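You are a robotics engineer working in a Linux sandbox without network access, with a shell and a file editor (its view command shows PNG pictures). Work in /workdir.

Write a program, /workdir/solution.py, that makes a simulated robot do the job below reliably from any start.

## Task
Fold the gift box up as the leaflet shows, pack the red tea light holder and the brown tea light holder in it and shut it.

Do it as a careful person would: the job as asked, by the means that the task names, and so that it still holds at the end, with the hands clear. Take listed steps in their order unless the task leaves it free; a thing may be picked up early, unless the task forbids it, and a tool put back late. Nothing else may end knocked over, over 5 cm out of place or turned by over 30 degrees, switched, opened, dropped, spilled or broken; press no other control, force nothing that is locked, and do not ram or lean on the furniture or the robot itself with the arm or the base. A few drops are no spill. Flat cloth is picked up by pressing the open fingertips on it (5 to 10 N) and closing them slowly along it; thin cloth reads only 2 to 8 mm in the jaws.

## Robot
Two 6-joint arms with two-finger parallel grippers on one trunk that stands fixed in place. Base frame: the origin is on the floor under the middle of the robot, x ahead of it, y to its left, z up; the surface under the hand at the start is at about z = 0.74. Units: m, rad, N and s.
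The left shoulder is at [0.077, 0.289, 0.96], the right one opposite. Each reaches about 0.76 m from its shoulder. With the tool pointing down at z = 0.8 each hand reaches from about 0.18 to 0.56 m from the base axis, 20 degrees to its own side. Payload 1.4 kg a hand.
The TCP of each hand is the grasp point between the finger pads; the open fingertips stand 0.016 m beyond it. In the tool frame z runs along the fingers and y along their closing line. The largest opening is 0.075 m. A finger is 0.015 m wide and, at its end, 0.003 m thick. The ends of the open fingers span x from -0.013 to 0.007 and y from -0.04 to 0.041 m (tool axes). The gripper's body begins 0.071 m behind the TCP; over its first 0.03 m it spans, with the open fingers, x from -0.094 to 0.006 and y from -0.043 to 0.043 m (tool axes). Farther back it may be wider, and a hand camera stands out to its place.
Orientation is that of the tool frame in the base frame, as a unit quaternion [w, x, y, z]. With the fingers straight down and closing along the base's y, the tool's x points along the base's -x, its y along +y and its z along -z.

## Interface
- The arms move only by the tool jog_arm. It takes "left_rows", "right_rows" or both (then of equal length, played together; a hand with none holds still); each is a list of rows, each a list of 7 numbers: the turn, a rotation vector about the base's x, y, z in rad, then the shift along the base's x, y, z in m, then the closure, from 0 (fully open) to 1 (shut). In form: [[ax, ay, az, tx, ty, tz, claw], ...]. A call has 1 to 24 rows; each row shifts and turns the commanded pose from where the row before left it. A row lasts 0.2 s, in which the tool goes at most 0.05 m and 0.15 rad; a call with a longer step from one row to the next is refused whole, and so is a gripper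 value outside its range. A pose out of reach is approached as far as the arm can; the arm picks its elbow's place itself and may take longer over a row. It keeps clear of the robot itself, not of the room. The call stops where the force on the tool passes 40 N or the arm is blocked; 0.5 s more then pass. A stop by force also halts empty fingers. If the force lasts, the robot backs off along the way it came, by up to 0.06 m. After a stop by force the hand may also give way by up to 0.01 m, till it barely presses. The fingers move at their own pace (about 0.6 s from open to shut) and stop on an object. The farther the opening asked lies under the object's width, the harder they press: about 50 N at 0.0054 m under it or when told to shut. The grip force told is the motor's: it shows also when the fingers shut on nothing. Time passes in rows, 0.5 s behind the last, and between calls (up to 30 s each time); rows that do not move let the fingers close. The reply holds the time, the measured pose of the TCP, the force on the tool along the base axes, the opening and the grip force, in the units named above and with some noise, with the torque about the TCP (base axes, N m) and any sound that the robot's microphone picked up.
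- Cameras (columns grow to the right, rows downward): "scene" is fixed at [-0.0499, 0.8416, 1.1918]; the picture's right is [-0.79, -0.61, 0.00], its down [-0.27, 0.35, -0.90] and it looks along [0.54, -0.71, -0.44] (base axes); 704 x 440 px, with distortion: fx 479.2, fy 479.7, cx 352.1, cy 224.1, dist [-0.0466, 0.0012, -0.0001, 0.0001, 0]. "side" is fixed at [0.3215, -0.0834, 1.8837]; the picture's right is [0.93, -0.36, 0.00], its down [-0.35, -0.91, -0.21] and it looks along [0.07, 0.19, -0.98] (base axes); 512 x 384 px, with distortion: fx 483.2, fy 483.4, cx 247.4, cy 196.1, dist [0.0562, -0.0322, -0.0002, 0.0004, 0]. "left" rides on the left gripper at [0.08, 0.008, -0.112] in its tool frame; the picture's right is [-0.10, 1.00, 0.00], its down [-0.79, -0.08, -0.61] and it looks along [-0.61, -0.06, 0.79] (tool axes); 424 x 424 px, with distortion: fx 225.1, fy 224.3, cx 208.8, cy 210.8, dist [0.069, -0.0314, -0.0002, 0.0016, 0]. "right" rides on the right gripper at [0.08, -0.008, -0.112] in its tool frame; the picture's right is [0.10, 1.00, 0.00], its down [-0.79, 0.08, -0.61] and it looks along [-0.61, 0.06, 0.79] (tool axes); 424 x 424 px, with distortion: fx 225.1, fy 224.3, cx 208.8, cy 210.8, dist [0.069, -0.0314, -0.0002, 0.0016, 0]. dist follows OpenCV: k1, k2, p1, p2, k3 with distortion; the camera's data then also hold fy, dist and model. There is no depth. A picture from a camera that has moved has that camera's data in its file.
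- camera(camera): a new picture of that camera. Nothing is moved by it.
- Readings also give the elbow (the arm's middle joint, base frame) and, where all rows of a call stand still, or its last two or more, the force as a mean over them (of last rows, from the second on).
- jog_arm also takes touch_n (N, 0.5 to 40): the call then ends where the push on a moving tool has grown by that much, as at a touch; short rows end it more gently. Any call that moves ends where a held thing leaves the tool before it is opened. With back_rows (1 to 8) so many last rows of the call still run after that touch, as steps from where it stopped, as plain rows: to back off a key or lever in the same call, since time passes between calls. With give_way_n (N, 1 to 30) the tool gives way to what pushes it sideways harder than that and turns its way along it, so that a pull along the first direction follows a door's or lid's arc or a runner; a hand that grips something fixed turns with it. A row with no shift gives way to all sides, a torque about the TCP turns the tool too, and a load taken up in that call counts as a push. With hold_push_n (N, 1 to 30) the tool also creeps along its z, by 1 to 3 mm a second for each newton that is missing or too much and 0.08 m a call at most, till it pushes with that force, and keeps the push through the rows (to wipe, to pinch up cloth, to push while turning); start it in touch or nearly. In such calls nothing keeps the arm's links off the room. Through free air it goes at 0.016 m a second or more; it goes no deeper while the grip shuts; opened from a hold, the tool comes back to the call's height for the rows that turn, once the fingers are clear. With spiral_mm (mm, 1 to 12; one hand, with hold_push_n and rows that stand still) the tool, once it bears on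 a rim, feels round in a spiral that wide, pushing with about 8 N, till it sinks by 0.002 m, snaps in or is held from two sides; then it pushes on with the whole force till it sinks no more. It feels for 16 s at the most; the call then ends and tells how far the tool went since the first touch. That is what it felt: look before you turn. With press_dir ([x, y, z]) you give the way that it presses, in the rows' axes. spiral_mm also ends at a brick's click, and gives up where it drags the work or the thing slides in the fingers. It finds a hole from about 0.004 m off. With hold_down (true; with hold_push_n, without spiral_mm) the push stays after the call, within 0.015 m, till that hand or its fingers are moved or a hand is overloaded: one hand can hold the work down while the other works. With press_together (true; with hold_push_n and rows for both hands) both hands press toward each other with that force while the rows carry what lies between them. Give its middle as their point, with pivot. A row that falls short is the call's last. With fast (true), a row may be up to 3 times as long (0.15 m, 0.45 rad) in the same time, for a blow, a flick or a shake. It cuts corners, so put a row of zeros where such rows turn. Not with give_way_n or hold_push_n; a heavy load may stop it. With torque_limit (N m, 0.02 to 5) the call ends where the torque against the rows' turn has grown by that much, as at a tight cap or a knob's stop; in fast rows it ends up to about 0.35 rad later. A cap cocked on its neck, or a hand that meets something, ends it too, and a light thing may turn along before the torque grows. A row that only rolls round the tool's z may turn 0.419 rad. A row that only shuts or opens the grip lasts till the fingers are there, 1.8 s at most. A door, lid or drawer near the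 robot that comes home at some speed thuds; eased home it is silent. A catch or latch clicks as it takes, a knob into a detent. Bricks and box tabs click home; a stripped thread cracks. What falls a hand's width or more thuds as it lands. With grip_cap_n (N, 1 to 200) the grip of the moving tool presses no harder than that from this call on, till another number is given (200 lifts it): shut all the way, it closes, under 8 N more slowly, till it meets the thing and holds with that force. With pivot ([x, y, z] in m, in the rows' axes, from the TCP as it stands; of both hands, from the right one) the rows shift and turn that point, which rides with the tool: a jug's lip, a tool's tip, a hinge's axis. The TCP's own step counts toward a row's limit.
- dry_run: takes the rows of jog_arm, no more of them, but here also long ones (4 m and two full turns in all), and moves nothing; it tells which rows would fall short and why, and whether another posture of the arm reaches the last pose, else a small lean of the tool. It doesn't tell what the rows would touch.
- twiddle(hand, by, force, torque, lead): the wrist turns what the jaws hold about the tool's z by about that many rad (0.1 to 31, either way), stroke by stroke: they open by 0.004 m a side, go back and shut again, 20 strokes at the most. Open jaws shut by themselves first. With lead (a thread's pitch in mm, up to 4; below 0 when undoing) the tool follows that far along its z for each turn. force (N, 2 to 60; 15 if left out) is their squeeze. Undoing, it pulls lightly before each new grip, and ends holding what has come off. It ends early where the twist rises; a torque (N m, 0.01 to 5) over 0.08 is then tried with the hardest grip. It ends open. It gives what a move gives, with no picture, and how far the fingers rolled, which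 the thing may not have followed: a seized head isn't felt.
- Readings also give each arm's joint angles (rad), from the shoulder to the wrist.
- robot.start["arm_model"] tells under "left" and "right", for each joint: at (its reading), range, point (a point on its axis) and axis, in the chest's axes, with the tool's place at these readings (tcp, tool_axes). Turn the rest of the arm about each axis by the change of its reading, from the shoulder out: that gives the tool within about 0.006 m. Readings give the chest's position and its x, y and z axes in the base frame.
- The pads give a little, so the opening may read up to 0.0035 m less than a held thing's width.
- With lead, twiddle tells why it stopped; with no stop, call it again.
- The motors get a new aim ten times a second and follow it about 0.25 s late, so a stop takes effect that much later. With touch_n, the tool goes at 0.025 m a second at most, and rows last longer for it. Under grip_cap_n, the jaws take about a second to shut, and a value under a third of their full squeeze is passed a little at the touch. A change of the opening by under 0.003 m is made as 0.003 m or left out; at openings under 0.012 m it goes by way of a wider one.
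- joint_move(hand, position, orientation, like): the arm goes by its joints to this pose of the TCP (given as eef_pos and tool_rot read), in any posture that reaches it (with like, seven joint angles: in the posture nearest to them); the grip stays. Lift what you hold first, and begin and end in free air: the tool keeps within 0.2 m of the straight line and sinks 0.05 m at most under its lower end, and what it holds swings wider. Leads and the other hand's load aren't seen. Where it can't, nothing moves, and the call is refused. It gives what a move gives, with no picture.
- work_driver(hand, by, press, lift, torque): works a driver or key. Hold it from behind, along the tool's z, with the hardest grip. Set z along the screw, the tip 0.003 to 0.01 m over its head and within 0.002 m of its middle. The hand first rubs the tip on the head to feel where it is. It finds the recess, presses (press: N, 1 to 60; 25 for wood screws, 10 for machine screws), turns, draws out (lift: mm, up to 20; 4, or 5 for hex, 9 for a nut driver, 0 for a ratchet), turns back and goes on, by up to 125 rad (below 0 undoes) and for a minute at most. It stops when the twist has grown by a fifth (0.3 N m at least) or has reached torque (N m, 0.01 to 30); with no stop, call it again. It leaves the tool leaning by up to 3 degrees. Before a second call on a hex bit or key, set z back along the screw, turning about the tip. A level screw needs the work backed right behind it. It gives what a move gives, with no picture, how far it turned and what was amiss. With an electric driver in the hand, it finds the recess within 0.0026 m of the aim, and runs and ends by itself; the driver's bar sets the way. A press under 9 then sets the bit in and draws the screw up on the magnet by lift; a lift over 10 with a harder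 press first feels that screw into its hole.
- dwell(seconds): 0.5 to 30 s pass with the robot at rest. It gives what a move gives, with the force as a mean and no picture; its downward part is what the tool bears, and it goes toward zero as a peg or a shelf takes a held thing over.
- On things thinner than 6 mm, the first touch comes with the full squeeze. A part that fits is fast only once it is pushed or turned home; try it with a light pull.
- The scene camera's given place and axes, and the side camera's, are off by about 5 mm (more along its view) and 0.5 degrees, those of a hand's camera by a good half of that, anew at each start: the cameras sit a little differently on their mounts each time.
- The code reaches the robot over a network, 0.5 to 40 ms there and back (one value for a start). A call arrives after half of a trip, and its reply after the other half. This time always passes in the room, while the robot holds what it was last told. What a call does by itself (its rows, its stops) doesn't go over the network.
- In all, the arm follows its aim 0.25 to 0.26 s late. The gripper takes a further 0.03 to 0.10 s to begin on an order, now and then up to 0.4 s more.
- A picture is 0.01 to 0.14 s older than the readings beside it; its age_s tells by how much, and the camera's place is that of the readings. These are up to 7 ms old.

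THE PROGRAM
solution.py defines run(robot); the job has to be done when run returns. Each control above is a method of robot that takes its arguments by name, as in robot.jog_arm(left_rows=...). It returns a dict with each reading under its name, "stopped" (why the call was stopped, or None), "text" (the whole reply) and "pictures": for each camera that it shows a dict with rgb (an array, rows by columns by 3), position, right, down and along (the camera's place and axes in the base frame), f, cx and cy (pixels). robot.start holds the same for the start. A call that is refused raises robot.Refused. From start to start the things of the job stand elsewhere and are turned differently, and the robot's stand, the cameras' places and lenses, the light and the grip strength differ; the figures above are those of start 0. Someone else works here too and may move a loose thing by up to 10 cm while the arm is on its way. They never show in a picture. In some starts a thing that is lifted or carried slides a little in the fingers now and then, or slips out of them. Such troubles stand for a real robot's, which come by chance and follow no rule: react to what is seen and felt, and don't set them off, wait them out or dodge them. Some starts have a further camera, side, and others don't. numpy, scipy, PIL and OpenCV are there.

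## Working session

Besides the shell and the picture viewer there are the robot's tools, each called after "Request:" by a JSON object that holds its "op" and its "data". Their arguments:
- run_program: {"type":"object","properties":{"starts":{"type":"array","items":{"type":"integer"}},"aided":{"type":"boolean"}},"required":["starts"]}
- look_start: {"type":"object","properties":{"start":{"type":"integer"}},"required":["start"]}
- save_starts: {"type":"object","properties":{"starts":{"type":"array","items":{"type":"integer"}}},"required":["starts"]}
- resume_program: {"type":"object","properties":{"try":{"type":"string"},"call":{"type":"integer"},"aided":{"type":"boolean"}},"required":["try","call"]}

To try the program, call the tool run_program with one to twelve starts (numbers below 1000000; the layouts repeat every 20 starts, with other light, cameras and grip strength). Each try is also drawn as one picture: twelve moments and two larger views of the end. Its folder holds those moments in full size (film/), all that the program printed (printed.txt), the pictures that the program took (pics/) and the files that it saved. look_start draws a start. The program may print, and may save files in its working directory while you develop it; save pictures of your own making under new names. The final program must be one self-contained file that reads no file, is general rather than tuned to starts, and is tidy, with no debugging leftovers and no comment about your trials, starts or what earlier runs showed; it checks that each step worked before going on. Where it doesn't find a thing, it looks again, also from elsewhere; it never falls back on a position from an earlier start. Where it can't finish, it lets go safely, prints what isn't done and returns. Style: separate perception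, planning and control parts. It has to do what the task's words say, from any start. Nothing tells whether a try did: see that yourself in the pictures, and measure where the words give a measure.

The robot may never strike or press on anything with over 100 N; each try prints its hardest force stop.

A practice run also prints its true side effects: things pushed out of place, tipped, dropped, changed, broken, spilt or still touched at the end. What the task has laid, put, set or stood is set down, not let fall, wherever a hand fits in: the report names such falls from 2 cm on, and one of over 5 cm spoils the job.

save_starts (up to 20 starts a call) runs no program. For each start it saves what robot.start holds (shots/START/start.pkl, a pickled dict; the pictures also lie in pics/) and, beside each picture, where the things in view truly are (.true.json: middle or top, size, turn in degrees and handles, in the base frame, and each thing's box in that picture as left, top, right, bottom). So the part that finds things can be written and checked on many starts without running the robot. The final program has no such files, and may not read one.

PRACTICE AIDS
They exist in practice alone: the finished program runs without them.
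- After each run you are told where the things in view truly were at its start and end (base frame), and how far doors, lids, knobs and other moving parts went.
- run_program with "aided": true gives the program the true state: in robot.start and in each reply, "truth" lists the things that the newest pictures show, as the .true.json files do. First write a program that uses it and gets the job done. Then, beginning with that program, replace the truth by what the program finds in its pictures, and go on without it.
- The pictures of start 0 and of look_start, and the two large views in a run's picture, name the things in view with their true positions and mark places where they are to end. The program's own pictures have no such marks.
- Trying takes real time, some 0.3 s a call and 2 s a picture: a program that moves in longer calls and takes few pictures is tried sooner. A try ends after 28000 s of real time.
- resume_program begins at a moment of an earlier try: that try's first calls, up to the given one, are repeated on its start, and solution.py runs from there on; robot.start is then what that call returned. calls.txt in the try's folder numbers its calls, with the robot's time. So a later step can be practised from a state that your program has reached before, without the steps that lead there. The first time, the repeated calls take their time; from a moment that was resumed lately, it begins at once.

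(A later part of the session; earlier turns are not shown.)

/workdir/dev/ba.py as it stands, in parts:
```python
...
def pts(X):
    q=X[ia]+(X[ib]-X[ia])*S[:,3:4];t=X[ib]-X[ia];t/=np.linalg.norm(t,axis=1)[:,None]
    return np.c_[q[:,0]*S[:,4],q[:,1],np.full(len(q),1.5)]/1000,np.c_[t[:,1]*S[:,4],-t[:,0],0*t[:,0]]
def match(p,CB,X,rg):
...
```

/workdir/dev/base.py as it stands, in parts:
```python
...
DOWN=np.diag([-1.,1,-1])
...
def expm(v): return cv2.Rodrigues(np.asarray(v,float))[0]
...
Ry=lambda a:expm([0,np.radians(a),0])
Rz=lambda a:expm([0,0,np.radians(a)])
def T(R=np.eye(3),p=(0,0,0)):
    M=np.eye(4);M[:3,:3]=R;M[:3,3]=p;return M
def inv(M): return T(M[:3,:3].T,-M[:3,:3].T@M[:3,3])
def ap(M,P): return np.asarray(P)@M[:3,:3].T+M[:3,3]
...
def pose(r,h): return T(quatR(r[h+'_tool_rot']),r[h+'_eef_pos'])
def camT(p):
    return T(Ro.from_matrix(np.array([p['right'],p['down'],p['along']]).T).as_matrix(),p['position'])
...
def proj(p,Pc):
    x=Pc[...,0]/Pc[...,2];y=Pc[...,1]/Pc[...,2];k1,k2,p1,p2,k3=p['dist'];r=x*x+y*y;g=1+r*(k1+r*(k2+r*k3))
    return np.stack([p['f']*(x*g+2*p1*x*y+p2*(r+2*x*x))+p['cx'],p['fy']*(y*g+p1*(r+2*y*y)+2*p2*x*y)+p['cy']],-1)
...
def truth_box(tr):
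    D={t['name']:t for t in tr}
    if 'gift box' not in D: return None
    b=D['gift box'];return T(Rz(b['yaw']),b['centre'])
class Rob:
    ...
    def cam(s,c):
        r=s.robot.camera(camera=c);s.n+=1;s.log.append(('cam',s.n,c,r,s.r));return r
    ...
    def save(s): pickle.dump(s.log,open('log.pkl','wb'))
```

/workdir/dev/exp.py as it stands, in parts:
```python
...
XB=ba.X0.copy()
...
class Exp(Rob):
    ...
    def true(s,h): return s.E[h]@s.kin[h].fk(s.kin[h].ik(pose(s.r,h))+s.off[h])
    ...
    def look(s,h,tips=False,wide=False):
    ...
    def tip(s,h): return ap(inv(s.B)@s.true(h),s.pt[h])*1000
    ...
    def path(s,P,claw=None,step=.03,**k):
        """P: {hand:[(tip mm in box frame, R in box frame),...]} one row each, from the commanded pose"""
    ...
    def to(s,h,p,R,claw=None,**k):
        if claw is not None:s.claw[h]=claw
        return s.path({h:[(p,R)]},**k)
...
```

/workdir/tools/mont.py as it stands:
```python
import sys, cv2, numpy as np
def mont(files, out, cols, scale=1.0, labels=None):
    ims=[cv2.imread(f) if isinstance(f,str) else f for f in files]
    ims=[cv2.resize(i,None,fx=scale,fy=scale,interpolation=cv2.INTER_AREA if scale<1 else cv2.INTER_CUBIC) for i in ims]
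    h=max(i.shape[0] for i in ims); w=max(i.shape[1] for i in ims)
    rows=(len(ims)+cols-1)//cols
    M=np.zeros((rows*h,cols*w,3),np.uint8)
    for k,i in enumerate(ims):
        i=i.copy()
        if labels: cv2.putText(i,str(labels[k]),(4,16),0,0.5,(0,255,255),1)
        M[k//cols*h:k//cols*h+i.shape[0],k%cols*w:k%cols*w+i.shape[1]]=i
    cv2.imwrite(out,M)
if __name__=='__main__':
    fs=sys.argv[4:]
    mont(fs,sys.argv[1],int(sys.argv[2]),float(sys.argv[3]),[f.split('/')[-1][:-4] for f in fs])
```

```bash
cd /workdir; cat > dev/t1.py <<'EOF'
import sys; sys.path.insert(0,'/workdir/dev')
from exp import *
log=pickle.load(open(sys.argv[1]+'/log.pkl','rb'))
mount=np.array([-2.5708,0.5369,2.674])/1000
for e in log:
    if e[0]=='cam' and e[2]=='left':
        p=e[3]['pictures']['left'];r=e[4];B=truth_box(r['truth'])
        if B is None: continue
        Tc=T(p=mount)@inv(pose(r,'left'))@camT(p)
        CB=inv(pose(r,'left')@Tc)@B
        CB=fit0.fit(p,CB)[0]
        for rg in(6,4,3,2.5):
            idx,tg,n,low=ba.match(p,CB,XB,rg);P=ba.pts(XB)[0][idx]
            res=lambda x:((proj(p,ap(T(expm(x[:3]),x[3:])@CB,P))-tg)*n).sum(1)
            o=least_squares(res,np.zeros(6),loss='cauchy',f_scale=rg/6);CB=T(expm(o.x[:3]),o.x[3:])@CB
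        M=inv(CB)@inv(Tc);w=r['left_gripper_width']
        print(e[1],len(idx),np.median(abs(o.fun)).round(2),'w',w,'roll',np.degrees(np.arcsin(-M[2,1])).round(1),'pitch',np.degrees(np.arcsin(M[2,0])).round(1),'A',(ap(M,[0,-w/2,.016])*1000).round(1),'B',(ap(M,[0,w/2,.016])*1000).round(1))
EOF
python3 dev/t1.py runs/013_start15; cd runs/013_start15/pics; python3 ../../../tools/mont.py ../../../view/a.png 3 1.2 009_left.png 014_left.png 019_left.png 022_left.png 025_left.png 032_left.png
```

```text
2 593 0.2 w 0.075 roll 3.2 pitch -4.1 A [-35.5 185.8 174.9] B [-41.8 260.4 170.7]
4 520 0.19 w 0.075 roll 0.6 pitch -0.2 A [-39.9 193.3 103.5] B [-40.5 268.3 102.7]
6 416 0.22 w 0.075 roll 0.4 pitch 1.1 A [-147.8   76.8   78.2] B [-72.8  77.3  77.7]
8 3 0.0 w 0.075 roll -26.9 pitch -56.2 A [-150.  -131.5   27.6] B [ -92.  -164.8   61.6]
12 0 nan w 0.0667 roll -40.2 pitch -2.1 A [-128.7  -45.1 -124.8] B [-85.6 -72.2 -81.7]
16 164 0.17 w 0.0006 roll 10.6 pitch -0.7 A [-68.5  22.    1.9] B [-67.9  22.    1.8]
19 83 0.3 w 0.0003 roll 19.2 pitch -0.3 A [-86.9  34.8  -3.6] B [-86.6  34.8  -3.7]
22 0 nan w 0.0003 roll 45.1 pitch -20.1 A [-237.3 -166.7  -47.1] B [-237.1 -166.7  -47.3]
25 82 0.3 w 0.0003 roll 15.7 pitch -2.4 A [-87.   61.3  -9. ] B [-86.7  61.3  -9.1]
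28 0 nan w 0.0004 roll -0.6 pitch -26.4 A [-98.3 -29.2 -76.7] B [-97.9 -29.1 -76.7]
numpy/_core/fromnumeric.py:3860: RuntimeWarning: Mean of empty slice.
  return _methods._mean(a, axis=axis, dtype=dtype,
numpy/_core/_methods.py:144: RuntimeWarning: invalid value encountered in scalar divide
  ret = ret.dtype.type(ret / rcount)
```

View /workdir/view/a.png

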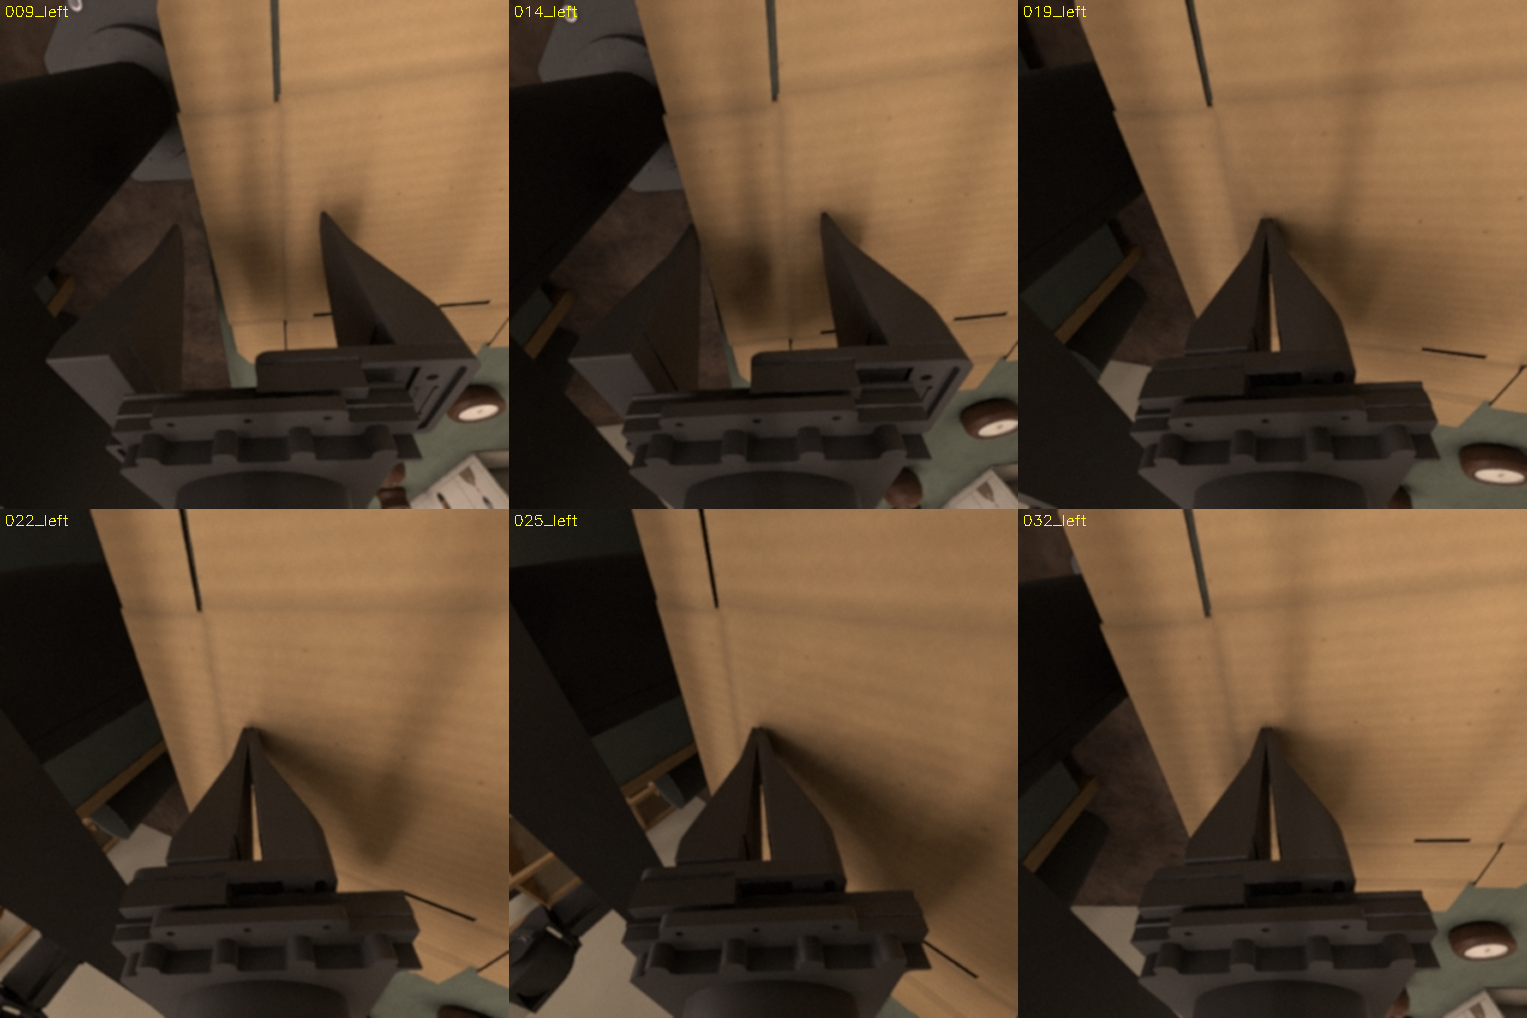

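```bash
cd /workdir; cat > solution.py <<'EOF'
import sys; sys.path.insert(0,'/workdir/dev')
from exp import *
def run(robot):
    b=Exp(robot);L,R='left','right'
    b.to(L,(-40,230,170),DOWN);b.look(L,wide=True);b.to(L,(-40,230,100),DOWN);b.look(L,tips=True)
    R0=Rz(-90)@DOWN;y=20
    def W(w): b.pt[L]=np.array([0,w/2000,.016])
    def roll():
        M=inv(b.B)@b.true(L);return round(np.degrees(np.arcsin(-M[2,1])),1)
    def st(tag,cam=None): b.st(L,f'{tag} roll {roll()} g {b.r["left_grasp_force"]}',cam)
    W(75);b.to(L,(0,80,80),R0);b.look(L,wide=True)
    b.to(L,(10,50,20),R0);b.to(L,(10,50,-8),R0,step=.005);b.to(L,(-8,50,-8),R0,step=.003);st('drag');b.to(L,(-8,50,20),R0,step=.005)
    for cap in (10,20):
        b.B=truth_box(b.cam('side')['truth'])
        Rl=Ry(-9)@R0;W(75)
        b.to(L,(-68,y,30),Rl,claw=0);b.look(L);st('')
        b.to(L,(-68,y,0),Rl,step=.005);st('down')
        z=-18-cap*.7
        b.to(L,(-68,y,z),Rl,step=.004);st('press')
        W(66);b.to(L,(-72,y,z),Rl,claw=1,grip_cap_n=cap,step=.001);st('squeeze','left')
        ok=True
        for a in(-6,-3,0,3,6,10,15,20,26,32,40):
            W(b.r['left_gripper_width']*1000);b.to(L,(-72,y,z),Ry(a)@R0,step=.004);st(f'a{a}','left' if a in(15,26,40) else None)
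            if b.r['left_gripper_width']<.05: ok=False;break
        if ok:break
        W(0);b.to(L,(-100,y,30),R0,step=.005)
    if ok:
      for a in(30,20,10,0):
        W(b.r['left_gripper_width']*1000);b.to(L,(-72,y,z),Ry(a)@R0,step=.004);st(f'b{a}','left' if a in(20,0) else None)
      b.to(L,(-72,y,0),R0,step=.004);st('ease')
      b.to(L,(-72,y,0),R0,claw=0.3,step=.004);st('open')
    W(0);b.to(L,(-86,y,80),R0,step=.01);st('up','side');b.cam('scene')
    robot.dwell(seconds=10);b.n+=1;st('10s','side')
    b.save()
EOF
```

```text
(no output)
```

Request:
{"op": "run_program", "data": {"starts": [15], "aided": true}}

```text
start 15: the program ran to its end; ended at 67 s after 43 calls; force stops 0; side effects: none; picture: runs/014_start15/film.png
truly, at the start (base frame, m): gift box middle [0.368, 0.016, 0.741], turned 3.0 degrees; tea light holder middle [0.296, -0.259, 0.749], turned -158.0 degrees; gift box inside top [0.368, 0.017, 0.743], turned 3.0 degrees; tea light holder middle [0.489, -0.215, 0.749], turned 74.0 degrees; gift box left side middle [0.257, 0.009, 0.741], turned to 0.0 degrees (shut 90.0, open 0.0); gift box inner wall middle [0.377, -0.144, 0.741], turned to 0.0 degrees (shut 90.0, open 0.0); maple band middle [0.325, -0.393, 0.746], turned -90.0 degrees; gift box left back ear middle [0.252, 0.114, 0.741], turned to 0.0 degrees (shut 90.0, open 0.0); mill head middle [0.435, -0.393, 0.759], turned -90.0 degrees; gift box wall top middle [0.376, -0.117, 0.741], turned to -0.0 degrees (shut 90.0, open 0.0); gift box left front ear middle [0.264, -0.098, 0.741], turned to -0.0 degrees (shut 90.0, open 0.0); gift box back wall middle [0.362, 0.121, 0.741], turned to -0.0 degrees (shut 90.0, open 0.0); gift box front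 wall middle [0.374, -0.09, 0.741], turned to -0.0 degrees (shut 90.0, open 0.0); gift box left lid wing middle [0.256, 0.219, 0.741], turned to 0.0 degrees (shut 90.0, open 0.0); mill collar middle [0.355, -0.488, 0.748], turned -90.0 degrees; gift box right front ear middle [0.484, -0.085, 0.741], turned to -0.0 degrees (shut 90.0, open 0.0)
truly, at the end (base frame, m): gift box middle [0.399, 0.021, 0.742], turned 3.0 degrees; tea light holder middle [0.296, -0.259, 0.749], turned -158.0 degrees; gift box inside top [0.399, 0.023, 0.743], turned 3.0 degrees; tea light holder middle [0.489, -0.215, 0.749], turned 74.0 degrees; gift box left side middle [0.289, 0.015, 0.746], turned to 11.4 degrees (shut 90.0, open 0.0); gift box left back ear middle [0.284, 0.12, 0.746], turned to 0.1 degrees (shut 90.0, open 0.0); gift box left front ear middle [0.296, -0.092, 0.746], turned to -0.0 degrees (shut 90.0, open 0.0); gift box back wall middle [0.393, 0.127, 0.742], turned to -0.0 degrees (shut 90.0, open 0.0); gift box front wall middle [0.405, -0.085, 0.742], turned to 0.1 degrees (shut 90.0, open 0.0); gift box wall top middle [0.407, -0.112, 0.742], turned to 0.0 degrees (shut 90.0, open 0.0); gift box left lid wing middle [0.287, 0.224, 0.742], turned to 0.4 degrees (shut 90.0, open 0.0); gift box inner wall middle [0.408, -0.139, 0.742], turned to 0.0 degrees (shut 90.0, open 0.0); gift box lid middle [0.388, 0.227, 0.741], turned to 0.0 degrees (shut 90.0, open 0.0); gift box right side middle [0.51, 0.027, 0.742], turned to 0.0 degrees (shut 90.0, open 0.0); maple band middle [0.325, -0.393, 0.746], turned -90.0 degrees; mill head middle [0.435, -0.393, 0.759], turned -90.0 degrees
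truly, parts that move: gift box left side turns from 90 (shut) to 0 (open) degrees: 0 at the start, 0 to 33.6 on the way, 11.4 at the end; gift box inner wall turns from 90 (shut) to 0 (open) degrees: 0 at the start, 0 to 0 on the way, 0 at the end; gift box left back ear turns from 90 (shut) to 0 (open) degrees: 0 at the start, 0 to 0.1 on the way, 0.1 at the end; gift box wall top turns from 90 (shut) to 0 (open) degrees: -0 at the start, -0 to -0 on the way, 0 at the end; gift box left front ear turns from 90 (shut) to 0 (open) degrees: -0 at the start, -0 to -0 on the way, -0 at the end; gift box back wall turns from 90 (shut) to 0 (open) degrees: -0 at the start, -0 to 0.3 on the way, -0 at the end; gift box front wall turns from 90 (shut) to 0 (open) degrees: -0 at the start, -0 to 0.2 on the way, 0.1 at the end; gift box left lid wing turns from 90 (shut) to 0 (open) degrees: 0 at the start, 0 to 0.4 on the way, 0.4 at the end
```

```bash
cd /workdir; d=$(ls -d runs/* | tail -1); cat $d/out.txt; ls $d/pics | grep png | tr '\n' ' '
```

```text
look left 588 0.2 jump [ 1.8 -4.9 -1.1]
mount left [-2.5537  0.9158  2.7633] 0.19662334557213512
look left 520 0.19 jump [-1.6 -0.   0.2]
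look left 491 0.19 jump [-4.5 -2.8 -6.1]
drag roll -3.2 g 0.1 n 9 l [10.1 50.3  9.7] F [ 8.1 -2.5  5. ] w 75  ([0.368, 0.016, 0.741], 3.0, 0) 
look left 191 0.29 jump [-3.2 -0.2 -1.7]
 roll -8.5 g 0.0 n 13 l [-71.4  19.3  25.7] F [ 2.4 -2.1 -1.9] w 75  ([0.365, 0.015, 0.742], 3.0, 0) 
down roll -9.0 g 0.0 n 14 l [-69.5  18.7   3.2] F [-2.8  4.4  4. ] w 75  ([0.365, 0.015, 0.741], 3.0, 0) 
press roll -10.3 g 0.1 n 15 l [-69.4  18.2   2.2] F [-7.2  2.1 17.2] w 75  ([0.365, 0.015, 0.741], 3.0, 0) 
squeeze roll -11.3 g 10.9 n 17 l [-70.4  17.9   2.3] F [-4.8  0.7 16.2] w 64  ([0.364, 0.015, 0.741], 3.0, 0) 
a-6 roll -9.0 g 8.8 n 18 l [-71.1  17.7   2.1] F [-7.   0.4 14.9] w 64  ([0.364, 0.015, 0.741], 3.0, 0) 
a-3 roll -5.1 g 10.3 n 19 l [-71.4  17.3   2.4] F [-4.2 -4.1 13.9] w 63 L3 ([0.364, 0.015, 0.741], 3.0, 0) 
a0 roll -1.7 g 8.7 n 20 l [-71.8  17.3   2.4] F [-5.7  0.6 14.7] w 63 L7 ([0.364, 0.015, 0.741], 3.0, 0) 
a3 roll 1.0 g 7.6 n 21 l [-71.8  17.2   2.4] F [-7.7  2.1 15.5] w 63 L11 ([0.364, 0.015, 0.741], 3.0, 0) 
a6 roll 4.3 g 6.7 n 22 l [-71.9  16.8   2.7] F [-4.8  1.7 14.7] w 62 L15 ([0.364, 0.015, 0.741], 3.0, 0) 
a10 roll 9.1 g 9.3 n 23 l [-71.9  16.5   3.1] F [-4.6 -0.4 14. ] w 62 L22 ([0.364, 0.015, 0.741], 3.0, 0) 
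a15 roll 14.3 g 6.7 n 25 l [-72.1  15.9   3.6] F [-2.  -1.5 12.7] w 60 L29 ([0.364, 0.015, 0.741], 3.0, 0) 
a20 roll 20.5 g 4.8 n 26 l [-75.9  15.9   3.3] F [ 1.8 -4.6 12.1] w 53 L34 ([0.364, 0.015, 0.741], 3.0, 0) 
a26 roll 28.2 g 8.3 n 28 l [-82.6  15.6   3.6] F [ 3.9 -5.5  9.7] w 45 L31 ([0.366, 0.015, 0.741], 3.0, 0) 
look left 186 0.2 jump [1.4 0.7 1.6]
 roll -8.3 g 0.1 n 32 l [-65.9  21.6  29.3] F [ 1.4 -2.2  0. ] w 75 L14 ([0.373, 0.019, 0.742], 3.0, 0) 
down roll -8.7 g 0.0 n 33 l [-67.   20.4  12.7] F [-2.3  4.8  8.7] w 74 L14 ([0.373, 0.019, 0.742], 3.0, 0) 
press roll -8.4 g 0.1 n 34 l [-67.3  19.5  11.8] F [-1.8  4.5 29.9] w 74 L14 ([0.373, 0.019, 0.742], 3.0, 0) 
squeeze roll -6.1 g 15.6 n 36 l [-88.4  19.7   6.4] F [-8.9  3.2 27.9] w 35 L7 ([0.365, 0.016, 0.743], 1.0, 1) 
a-6 roll -5.7 g 15.2 n 37 l [-77.5  18.6   4.9] F [-4.7 -2.6 21.3] w 33 L6 ([0.393, 0.02, 0.742], 3.0, 0) 
up roll -0.1 g 31.3 n 40 l [-86.5  21.7  76.2] F [ 2.4 -5.5 -1.5] w 0 L11 ([0.399, 0.021, 0.742], 3.0, 0) 
10s roll -0.1 g 31.3 n 43 l [-86.5  21.7  76.2] F [ 2.4 -5.5 -1.5] w 0 L11 ([0.399, 0.021, 0.742], 3.0, 0) 
000_left.png 000_right.png 000_scene.png 000_side.png 002_left.png 004_left.png 007_left.png 013_side.png 015_left.png 021_left.png 030_left.png 033_left.png 036_side.png 038_left.png 044_left.png 049_side.png 050_scene.png 053_side.png 
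```

```bash
cd /workdir; cd runs/014_start15/pics; python3 ../../../tools/mont.py ../../../view/a.png 3 1.2 015_left.png 021_left.png 030_left.png 033_left.png 038_left.png 044_left.png
```

```text
(no output)
```

View /workdir/view/a.png

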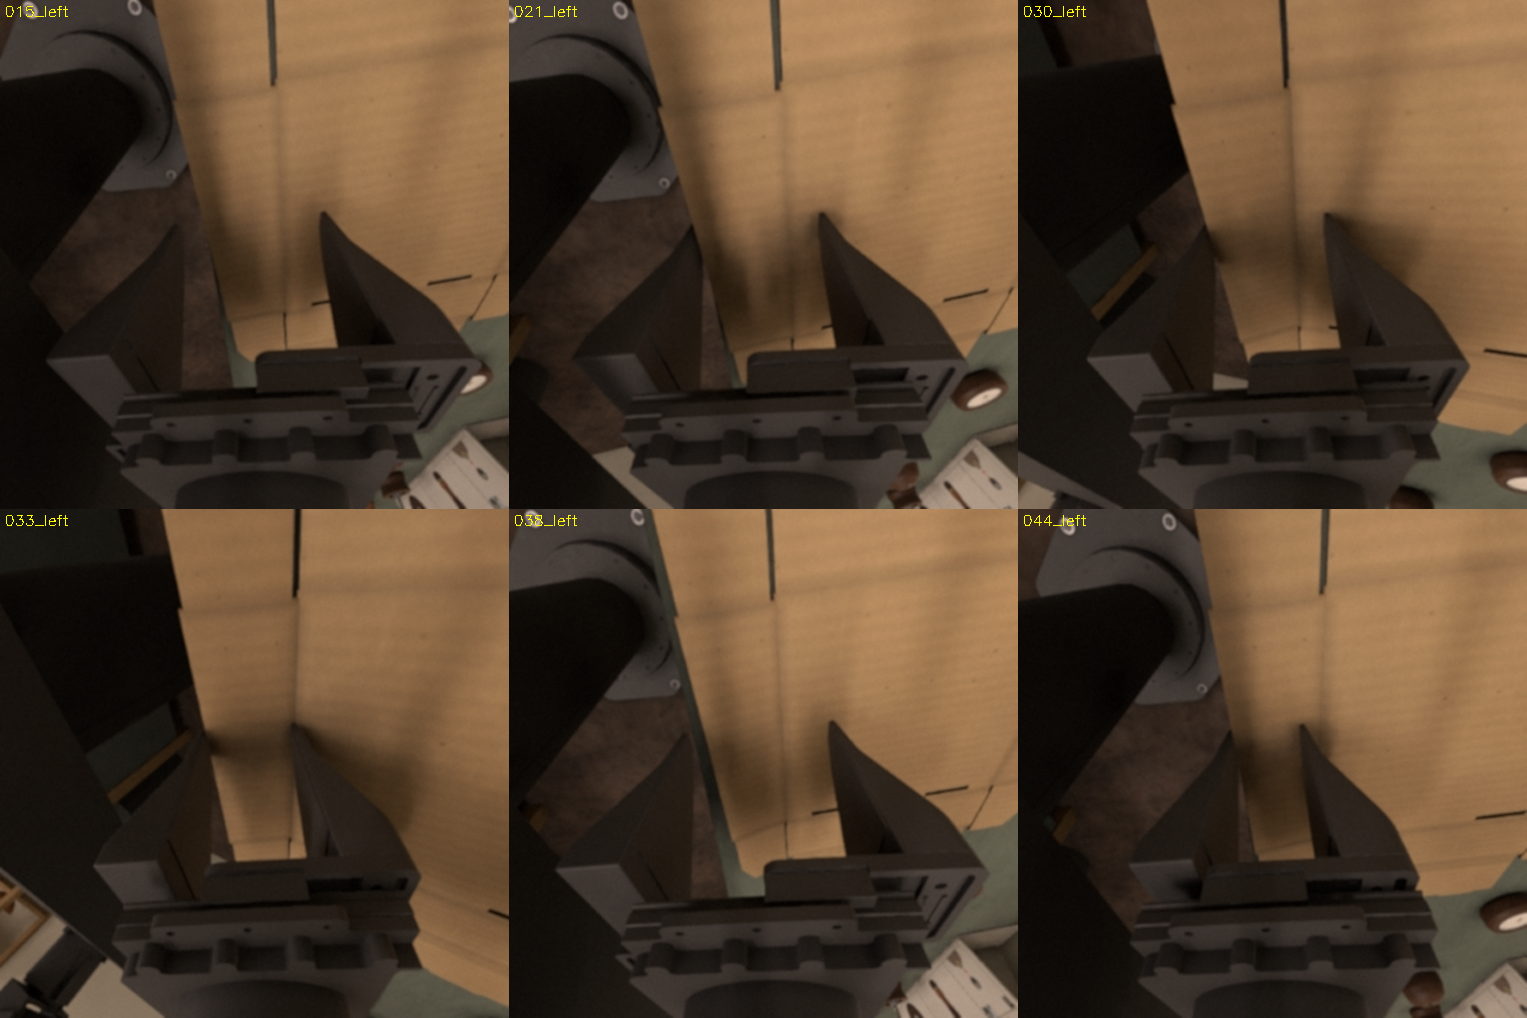

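```bash
cd /workdir
cat > solution.py <<'EOF'
import sys; sys.path.insert(0,'/workdir/dev')
from exp import *
def run(robot):
    b=Exp(robot);L,R='left','right'
    b.to(L,(-40,230,170),DOWN);b.look(L,wide=True);b.to(L,(-40,230,100),DOWN);b.look(L,tips=True)
    R0=Rz(-90)@DOWN;y=20
    def W(w,s=1): b.pt[L]=np.array([0,s*w/2000,.016])
    def roll():
        M=inv(b.B)@b.true(L);return round(np.degrees(np.arcsin(-M[2,1])),1)
    def st(tag,cam=None): b.st(L,f'{tag} roll {roll()} g {b.r["left_grasp_force"]}',cam)
    w=lambda:b.r['left_gripper_width']*1000
    # far wing, on the table
    W(60,-1);b.to(L,(70,215,80),R0,claw=.2);b.look(L,wide=True)
    y=215;Rl=Ry(4)@R0
    b.to(L,(70,y,25),Rl);b.look(L);b.to(L,(70,y,0),Rl,step=.005);st('down');z=-25
    b.to(L,(70,y,z),Ry(6)@R0,step=.004);st('press','left')
    W(52,-1);b.to(L,(72,y,z),Ry(6)@R0,claw=1,grip_cap_n=10,step=.001);st('squeeze','left')
    for a in(4,2,0,-2,-4,-7,-10,-15,-20,-30):
        W(w(),-1);b.to(L,(72,y,z),Ry(a)@R0,step=.004);st(f'a{a}','left')
        if w()<30:break
    W(60,-1);b.to(L,(72,y,0),Ry(a)@R0,claw=.2,step=.004);b.to(L,(72,y,60),R0,step=.01);st('wing','left')
    b.B=truth_box(b.cam('side')['truth']);y=20
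    W(64);b.to(L,(-78,80,80),R0,claw=.15);b.look(L,wide=True)
    Rl=Ry(-10)@R0
    b.to(L,(-78,y,30),Rl);b.look(L);st('')
    b.to(L,(-78,y,0),Rl,step=.005);st('down')
    z=-25
    b.to(L,(-78,y,z),Rl,step=.004);st('press')
    W(54);b.to(L,(-81,y,z),Rl,claw=1,grip_cap_n=9,step=.001);st('squeeze','left')
    for a in(-6,-3,0,3,6,12,20,30,40,50):
        W(w());b.to(L,(-82,y,z),Ry(a)@R0,step=.004);st(f'a{a}','left' if a in(-6,-3,0,30,50) else None)
    for a in(40,30,20,10,0,0,15,30,45,25,0):
        W(w());b.to(L,(-84,y,z),Ry(a)@R0,step=.004);st(f'b{a}','left' if a in(20,0,45) else None)
    b.to(L,(-84,y,0),R0,step=.004);st('ease')
    W(0);b.to(L,(-86,y,5),R0,claw=0,step=.004);st('open')
    b.to(L,(-86,y,80),R0,step=.01);st('up','side');b.cam('scene')
    robot.dwell(seconds=10);b.n+=1;st('10s','side')
    robot.dwell(seconds=30);b.n+=1;st('40s','side')
    b.save()
EOF
```

```text
(no output)
```

Request:
{"op": "run_program", "data": {"starts": [15], "aided": true}}

```text
start 15: the program crashed; ended at 49 s after 43 calls; force stops 0; side effects: gift is still touched; picture: runs/015_start15/film.png
truly, at the start (base frame, m): gift box middle [0.368, 0.016, 0.741], turned 3.0 degrees; tea light holder middle [0.296, -0.259, 0.749], turned -158.0 degrees; gift box inside top [0.368, 0.017, 0.743], turned 3.0 degrees; tea light holder middle [0.489, -0.215, 0.749], turned 74.0 degrees; gift box left side middle [0.257, 0.009, 0.741], turned to 0.0 degrees (shut 90.0, open 0.0); gift box inner wall middle [0.377, -0.144, 0.741], turned to 0.0 degrees (shut 90.0, open 0.0); maple band middle [0.325, -0.393, 0.746], turned -90.0 degrees; gift box left back ear middle [0.252, 0.114, 0.741], turned to 0.0 degrees (shut 90.0, open 0.0); mill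 head middle [0.435, -0.393, 0.759], turned -90.0 degrees; gift box wall top middle [0.376, -0.117, 0.741], turned to -0.0 degrees (shut 90.0, open 0.0); gift box left front ear middle [0.264, -0.098, 0.741], turned to -0.0 degrees (shut 90.0, open 0.0); gift box back wall middle [0.362, 0.121, 0.741], turned to -0.0 degrees (shut 90.0, open 0.0); gift box front wall middle [0.374, -0.09, 0.741], turned to -0.0 degrees (shut 90.0, open 0.0); gift box left lid wing middle [0.256, 0.219, 0.741], turned to 0.0 degrees (shut 90.0, open 0.0); mill collar middle [0.355, -0.488, 0.748], turned -90.0 degrees; gift box right front ear middle [0.484, -0.085, 0.741], turned to -0.0 degrees (shut 90.0, open 0.0)
truly, at the end (base frame, m): gift box middle [0.359, 0.014, 0.741], turned 3.0 degrees; tea light holder middle [0.296, -0.259, 0.749], turned -158.0 degrees; gift box inside top [0.359, 0.015, 0.743], turned 3.0 degrees; tea light holder middle [0.489, -0.215, 0.749], turned 74.0 degrees; gift box left side middle [0.248, 0.008, 0.742], turned to 0.1 degrees (shut 90.0, open 0.0); gift box left back ear middle [0.243, 0.113, 0.742], turned to 0.1 degrees (shut 90.0, open 0.0); gift box back wall middle [0.353, 0.119, 0.741], turned to 0.1 degrees (shut 90.0, open 0.0); gift box left front ear middle [0.254, -0.099, 0.742], turned to 0.2 degrees (shut 90.0, open 0.0); gift box front wall middle [0.365, -0.092, 0.742], turned to 0.0 degrees (shut 90.0, open 0.0); gift box wall top middle [0.366, -0.119, 0.742], turned to -0.0 degrees (shut 90.0, open 0.0); gift box right side middle [0.47, 0.02, 0.742], turned to 0.1 degrees (shut 90.0, open 0.0); gift box left lid wing middle [0.248, 0.217, 0.742], turned to 0.0 degrees (shut 90.0, open 0.0); gift box inner wall middle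 [0.368, -0.146, 0.742], turned to -0.0 degrees (shut 90.0, open 0.0); gift box lid middle [0.348, 0.22, 0.742], turned to -0.0 degrees (shut 90.0, open 0.0); gift box right back ear middle [0.464, 0.125, 0.742], turned to 0.0 degrees (shut 90.0, open 0.0); gift box right front ear middle [0.475, -0.088, 0.742], turned to 0.0 degrees (shut 90.0, open 0.0)
truly, parts that move: gift box left side turns from 90 (shut) to 0 (open) degrees: 0 at the start, 0 to 8.7 on the way, 0.1 at the end; gift box inner wall turns from 90 (shut) to 0 (open) degrees: 0 at the start, 0 to 0 on the way, -0 at the end; gift box left back ear turns from 90 (shut) to 0 (open) degrees: 0 at the start, 0 to 0.1 on the way, 0.1 at the end; gift box wall top turns from 90 (shut) to 0 (open) degrees: -0 at the start, -0 to -0 on the way, -0 at the end; gift box left front ear turns from 90 (shut) to 0 (open) degrees: -0 at the start, -0 to 0.2 on the way, 0.2 at the end; gift box back wall turns from 90 (shut) to 0 (open) degrees: -0 at the start, -0.1 to 0.1 on the way, 0.1 at the end; gift box front wall turns from 90 (shut) to 0 (open) degrees: -0 at the start, -0 to 0.2 on the way, 0 at the end; gift box left lid wing turns from 90 (shut) to 0 (open) degrees: 0 at the start, 0 to 0 on the way, 0 at the end
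stop
```

```bash
cd /workdir; d=$(ls -d runs/* | tail -1); cat $d/out.txt; ls $d/pics | grep png | tr '\n' ' '
```

```text
look left 593 0.2 jump [ 2.  -4.8 -1.2]
mount left [-2.492   0.7312  2.8597] 0.246740972344071
look left 518 0.19 jump [-1.6  0.3  0.6]
look left 413 0.23 jump [-2.2 -1.6 -6.6]
look left 300 0.14 jump [-1.4  0.  -1.7]
down roll 3.7 g 0.1 n 9 l [ 71.6 214.2   4.9] F [ 1.1 -0.5  2.2] w 60  ([0.368, 0.016, 0.741], 3.0, 0) 
press roll 5.5 g 0.1 n 11 l [ 72.4 213.6   6.2] F [-5.3  0.1 13.4] w 60  ([0.368, 0.016, 0.741], 3.0, 0) 
squeeze roll 3.9 g 7.7 n 13 l [ 84.  213.6   3.6] F [ 2.6 -1.8 11.5] w 31  ([0.369, 0.016, 0.742], 3.0, 0) 
a4 roll 0.6 g 7.9 n 15 l [ 93.4 212.6   3. ] F [ 2.2 -0.7 12.2] w 31  ([0.369, 0.016, 0.742], 3.0, 0) 
a2 roll -0.5 g 0.7 n 17 l [ 85.8 213.1   2.6] F [ 2.6 -0.8 11.7] w 13  ([0.37, 0.017, 0.742], 3.0, 0) 
wing roll 0.4 g 0.0 n 20 l [ 72.1 215.7  56.8] F [-0.6  0.1 -0.6] w 60  ([0.367, 0.016, 0.742], 3.0, 0) 
look left 430 0.19 jump [-0.5 -6.7  4.5]
look left 210 0.26 jump [-2.   2.4 -3.7]
 roll -9.7 g 0.1 n 25 l [-79.6  24.6  27.4] F [0.3 2.1 1.9] w 64  ([0.367, 0.016, 0.742], 3.0, 0) 
down roll -9.8 g 0.0 n 26 l [-77.6  20.2   4.2] F [-1.1  1.6  1.4] w 64  ([0.367, 0.016, 0.741], 3.0, 0) 
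press roll -11.3 g 0.0 n 27 l [-77.3  20.8   2.5] F [-6.9  2.9 17.4] w 64  ([0.367, 0.016, 0.741], 3.0, 0) 
squeeze roll -12.1 g 8.6 n 29 l [-80.1  20.4   2.1] F [-6.7  2.1 16.1] w 59  ([0.367, 0.016, 0.741], 3.0, 0) 
a-6 roll -9.2 g 5.5 n 31 l [-77.8  20.7   2.7] F [-6.7  1.8 15.4] w 58  ([0.367, 0.016, 0.741], 3.0, 0) 
a-3 roll -5.9 g 12.6 n 33 l [-78.3  20.3   2.9] F [-6.7  0.2 14.8] w 57  ([0.366, 0.016, 0.741], 3.0, 0) 
a0 roll -2.8 g 11.1 n 35 l [-79.2  20.    2.9] F [-4.9 -0.7 14.4] w 56  ([0.366, 0.016, 0.741], 3.0, 0) 
a3 roll 1.7 g 6.8 n 36 l [-79.8  19.6   3.1] F [-2.5 -1.2 15.3] w 52 L5 ([0.366, 0.016, 0.741], 3.0, 0) 
a6 roll 5.1 g 5.7 n 37 l [-81.9  19.5   3.3] F [-4.1  1.4 14.7] w 52 L9 ([0.366, 0.016, 0.741], 3.0, 0) 
a12 roll 11.1 g 0.1 n 38 l [-76.7  18.3   2.8] F [ 0.6 -3.  14.1] w 38  ([0.365, 0.015, 0.741], 3.0, 0) 
a20 roll 19.3 g 0.0 n 39 l [-76.9  16.    1.8] F [ 3.3 -4.6 10.7] w 15  ([0.362, 0.014, 0.741], 3.0, 0) 
a30 roll 30.8 g 0.1 n 41 l [-82.6  15.2   2.7] F [-1.5  1.9  9.8] w 0  ([0.359, 0.014, 0.741], 3.0, 0) 
a40 roll 42.5 g 0.1 n 42 l [-86.   13.1   7.9] F [-6.5  3.  11.2] w 0  ([0.359, 0.014, 0.741], 3.0, 0) 
STOP None ['row 1 (row 1: joint 4 at its end (1 is at the shoulder); short by 0.001 m and 0.07 rad)']
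000_left.png 000_right.png 000_scene.png 000_side.png 002_left.png 004_left.png 007_left.png 009_left.png 012_left.png 015_left.png 017_left.png 019_left.png 023_left.png 024_side.png 026_left.png 028_left.png 034_left.png 036_left.png 038_left.png 040_left.png 047_left.png 
```

```bash
cd /workdir; cd runs/015_start15/pics; python3 ../../../tools/mont.py ../../../view/a.png 3 1.2 009_left.png 012_left.png 015_left.png 017_left.png 034_left.png 040_left.png
```

```text
(no output)
```

View /workdir/view/a.png

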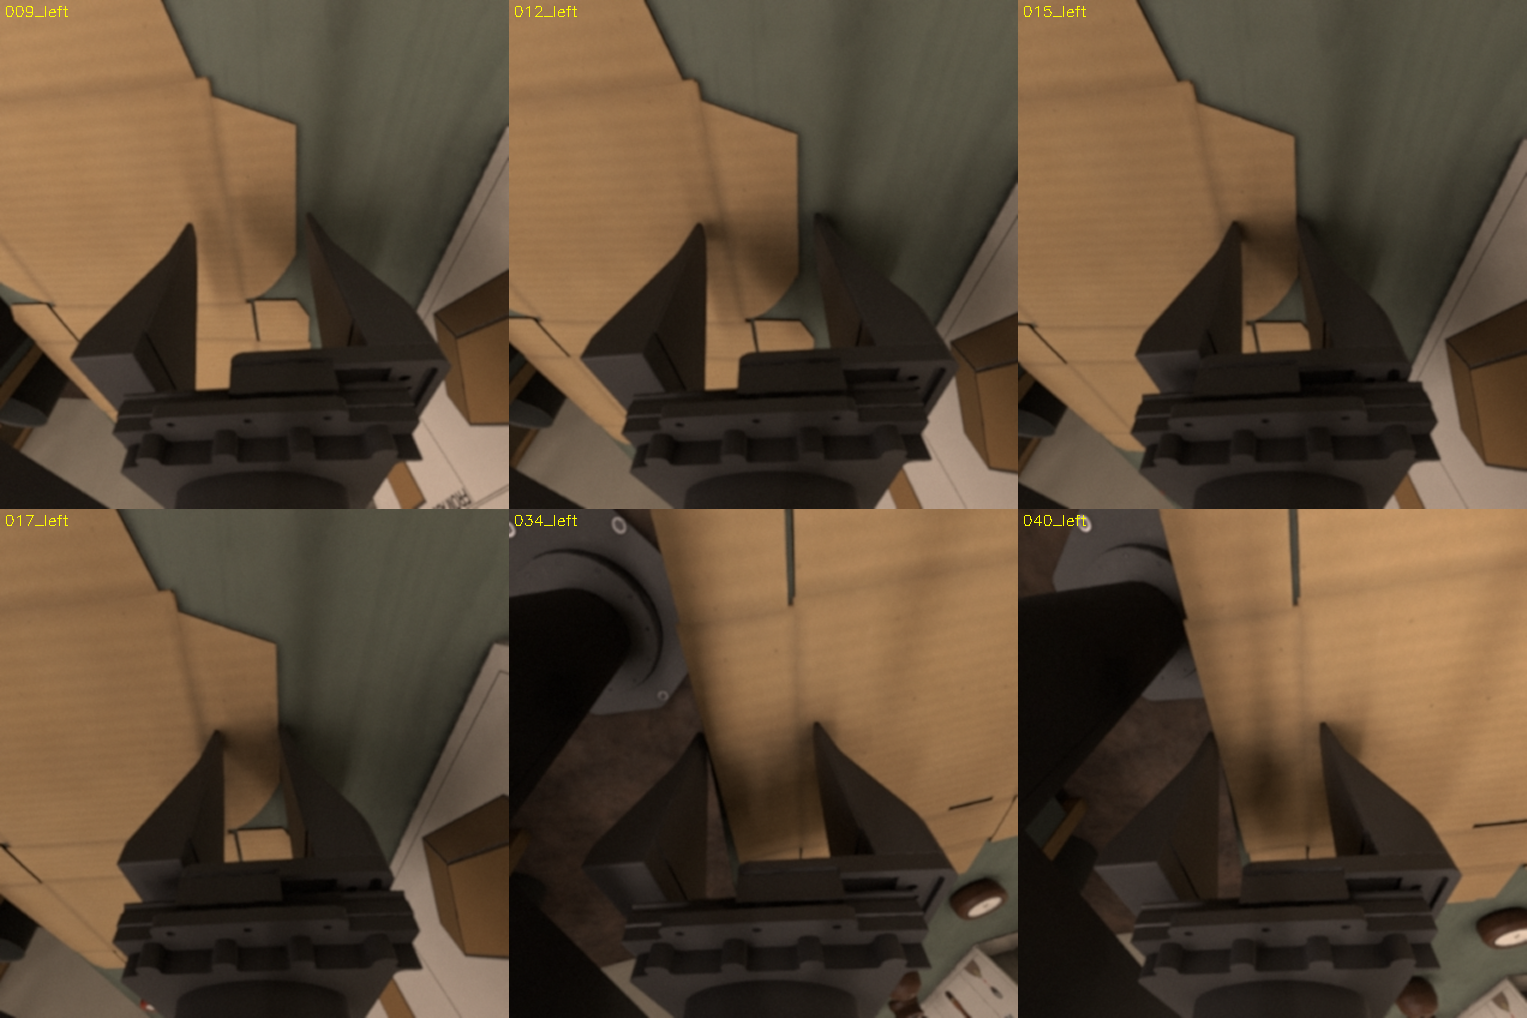

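```bash
cd /workdir; cat > solution.py <<'EOF'
import sys; sys.path.insert(0,'/workdir/dev')
from exp import *
def run(robot):
    b=Exp(robot);L,R='left','right'
    b.to(L,(-40,230,170),DOWN);b.look(L,wide=True);b.to(L,(-40,230,100),DOWN);b.look(L,tips=True)
    R0=Rz(-90)@DOWN;y=20
    def W(w,s=1): b.pt[L]=np.array([0,s*w/2000,.016])
    def roll():
        M=inv(b.B)@b.true(L);return round(np.degrees(np.arcsin(-M[2,1])),1)
    def st(tag,cam=None): b.st(L,f'{tag} roll {roll()} g {b.r["left_grasp_force"]} M {b.r["left_moment"]}',cam)
    w=lambda:b.r['left_gripper_width']*1000
    C=lambda w:float(np.clip(1-w/75,0,1))
    W(66,-1);b.to(L,(64,215,80),R0,claw=C(66));b.look(L,wide=True)
    y=215;Rl=Ry(3)@R0
    b.to(L,(64,y,25),Rl);b.look(L);b.to(L,(64,y,0),Rl,step=.005);st('down');z=-32
    b.to(L,(64,y,z),Ry(2)@R0,step=.004);st('press');b.look(L);st('looked')
    W(57,-1);b.to(L,(65,y,z),Ry(1.5)@R0,claw=C(53),grip_cap_n=12,step=.001);st('squeeze','left')
    for a in(0,-2,-4,-7,-10,-15,-20,-30,-40,-48):
        th=np.radians(b.A.get('RW',0))
        W(w(),-1);b.to(L,(66,y,z),Ry(a)@R0,claw=C(w()-5),step=.004);st(f'a{a}','left')
    for a in(-40,-30,-20,-10,0,0,-15,-30,-45,-55,-25,0):
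        W(w(),-1);b.to(L,(66,y,z),Ry(a)@R0,claw=1,step=.004);st(f'b{a}','left')
    b.to(L,(66,y,0),R0,step=.004);st('ease')
    W(0);b.to(L,(66,y,5),R0,claw=0,step=.004);st('open')
    b.to(L,(66,y,80),R0,step=.01);st('up','left');b.cam('scene')
    robot.dwell(seconds=10);b.n+=1;st('10s','left')
    robot.dwell(seconds=30);b.n+=1;st('40s','left')
    b.save()
EOF
```

```text
(no output)
```

Request:
{"op": "run_program", "data": {"starts": [15], "aided": true}}

```text
start 15: the program ran to its end; ended at 84 s after 66 calls; force stops 0; side effects: none; picture: runs/016_start15/film.png
truly, at the start (base frame, m): gift box middle [0.368, 0.016, 0.741], turned 3.0 degrees; tea light holder middle [0.296, -0.259, 0.749], turned -158.0 degrees; gift box inside top [0.368, 0.017, 0.743], turned 3.0 degrees; tea light holder middle [0.489, -0.215, 0.749], turned 74.0 degrees; gift box left side middle [0.257, 0.009, 0.741], turned to 0.0 degrees (shut 90.0, open 0.0); gift box inner wall middle [0.377, -0.144, 0.741], turned to 0.0 degrees (shut 90.0, open 0.0); maple band middle [0.325, -0.393, 0.746], turned -90.0 degrees; gift box left back ear middle [0.252, 0.114, 0.741], turned to 0.0 degrees (shut 90.0, open 0.0); mill head middle [0.435, -0.393, 0.759], turned -90.0 degrees; gift box wall top middle [0.376, -0.117, 0.741], turned to -0.0 degrees (shut 90.0, open 0.0); gift box left front ear middle [0.264, -0.098, 0.741], turned to -0.0 degrees (shut 90.0, open 0.0); gift box back wall middle [0.362, 0.121, 0.741], turned to -0.0 degrees (shut 90.0, open 0.0); gift box front wall middle [0.374, -0.09, 0.741], turned to -0.0 degrees (shut 90.0, open 0.0); gift box left lid wing middle [0.256, 0.219, 0.741], turned to 0.0 degrees (shut 90.0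, open 0.0); mill collar middle [0.355, -0.488, 0.748], turned -90.0 degrees; gift box right front ear middle [0.484, -0.085, 0.741], turned to -0.0 degrees (shut 90.0, open 0.0)
truly, at the end (base frame, m): gift box middle [0.39, 0.02, 0.742], turned 5.0 degrees; tea light holder middle [0.296, -0.259, 0.749], turned -158.0 degrees; gift box inside top [0.39, 0.022, 0.743], turned 5.0 degrees; tea light holder middle [0.489, -0.215, 0.749], turned 74.0 degrees; gift box right lid wing middle [0.471, 0.238, 0.742], turned to 0.5 degrees (shut 90.0, open 0.0); gift box lid middle [0.371, 0.225, 0.741], turned to 0.0 degrees (shut 90.0, open 0.0); gift box lid flap middle [0.362, 0.321, 0.742], turned to 0.4 degrees (shut 90.0, open 0.0); gift box back wall middle [0.38, 0.125, 0.742], turned to -0.0 degrees (shut 90.0, open 0.0); gift box right back ear middle [0.49, 0.135, 0.742], turned to 0.0 degrees (shut 90.0, open 0.0); gift box left lid wing middle [0.271, 0.219, 0.742], turned to 0.3 degrees (shut 90.0, open 0.0); pyramid post middle [0.39, 0.442, 0.8], turned -90.0 degrees; gift box left back ear middle [0.27, 0.115, 0.742], turned to 0.1 degrees (shut 90.0, open 0.0); gift box right side middle [0.5, 0.03, 0.742], turned to 0.1 degrees (shut 90.0, open 0.0); maple band middle [0.325, -0.393, 0.746], turned -90.0 degrees; gift box inner wall middle [0.405, -0.139, 0.742], turned to 0.0 degrees (shut 90.0, open 0.0); mill head middle [0.435, -0.393, 0.759], turned -90.0 degrees
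truly, parts that move: gift box left side turns from 90 (shut) to 0 (open) degrees: 0 at the start, 0 to 0 on the way, 0 at the end; gift box inner wall turns from 90 (shut) to 0 (open) degrees: 0 at the start, 0 to 0 on the way, 0 at the end; gift box left back ear turns from 90 (shut) to 0 (open) degrees: 0 at the start, 0 to 0.1 on the way, 0.1 at the end; gift box wall top turns from 90 (shut) to 0 (open) degrees: -0 at the start, -0 to -0 on the way, -0 at the end; gift box left front ear turns from 90 (shut) to 0 (open) degrees: -0 at the start, -0 to -0 on the way, -0 at the end; gift box back wall turns from 90 (shut) to 0 (open) degrees: -0 at the start, -0.2 to -0 on the way, -0 at the end; gift box front wall turns from 90 (shut) to 0 (open) degrees: -0 at the start, -0 to -0 on the way, -0 at the end; gift box left lid wing turns from 90 (shut) to 0 (open) degrees: 0 at the start, 0 to 0.3 on the way, 0.3 at the end
```

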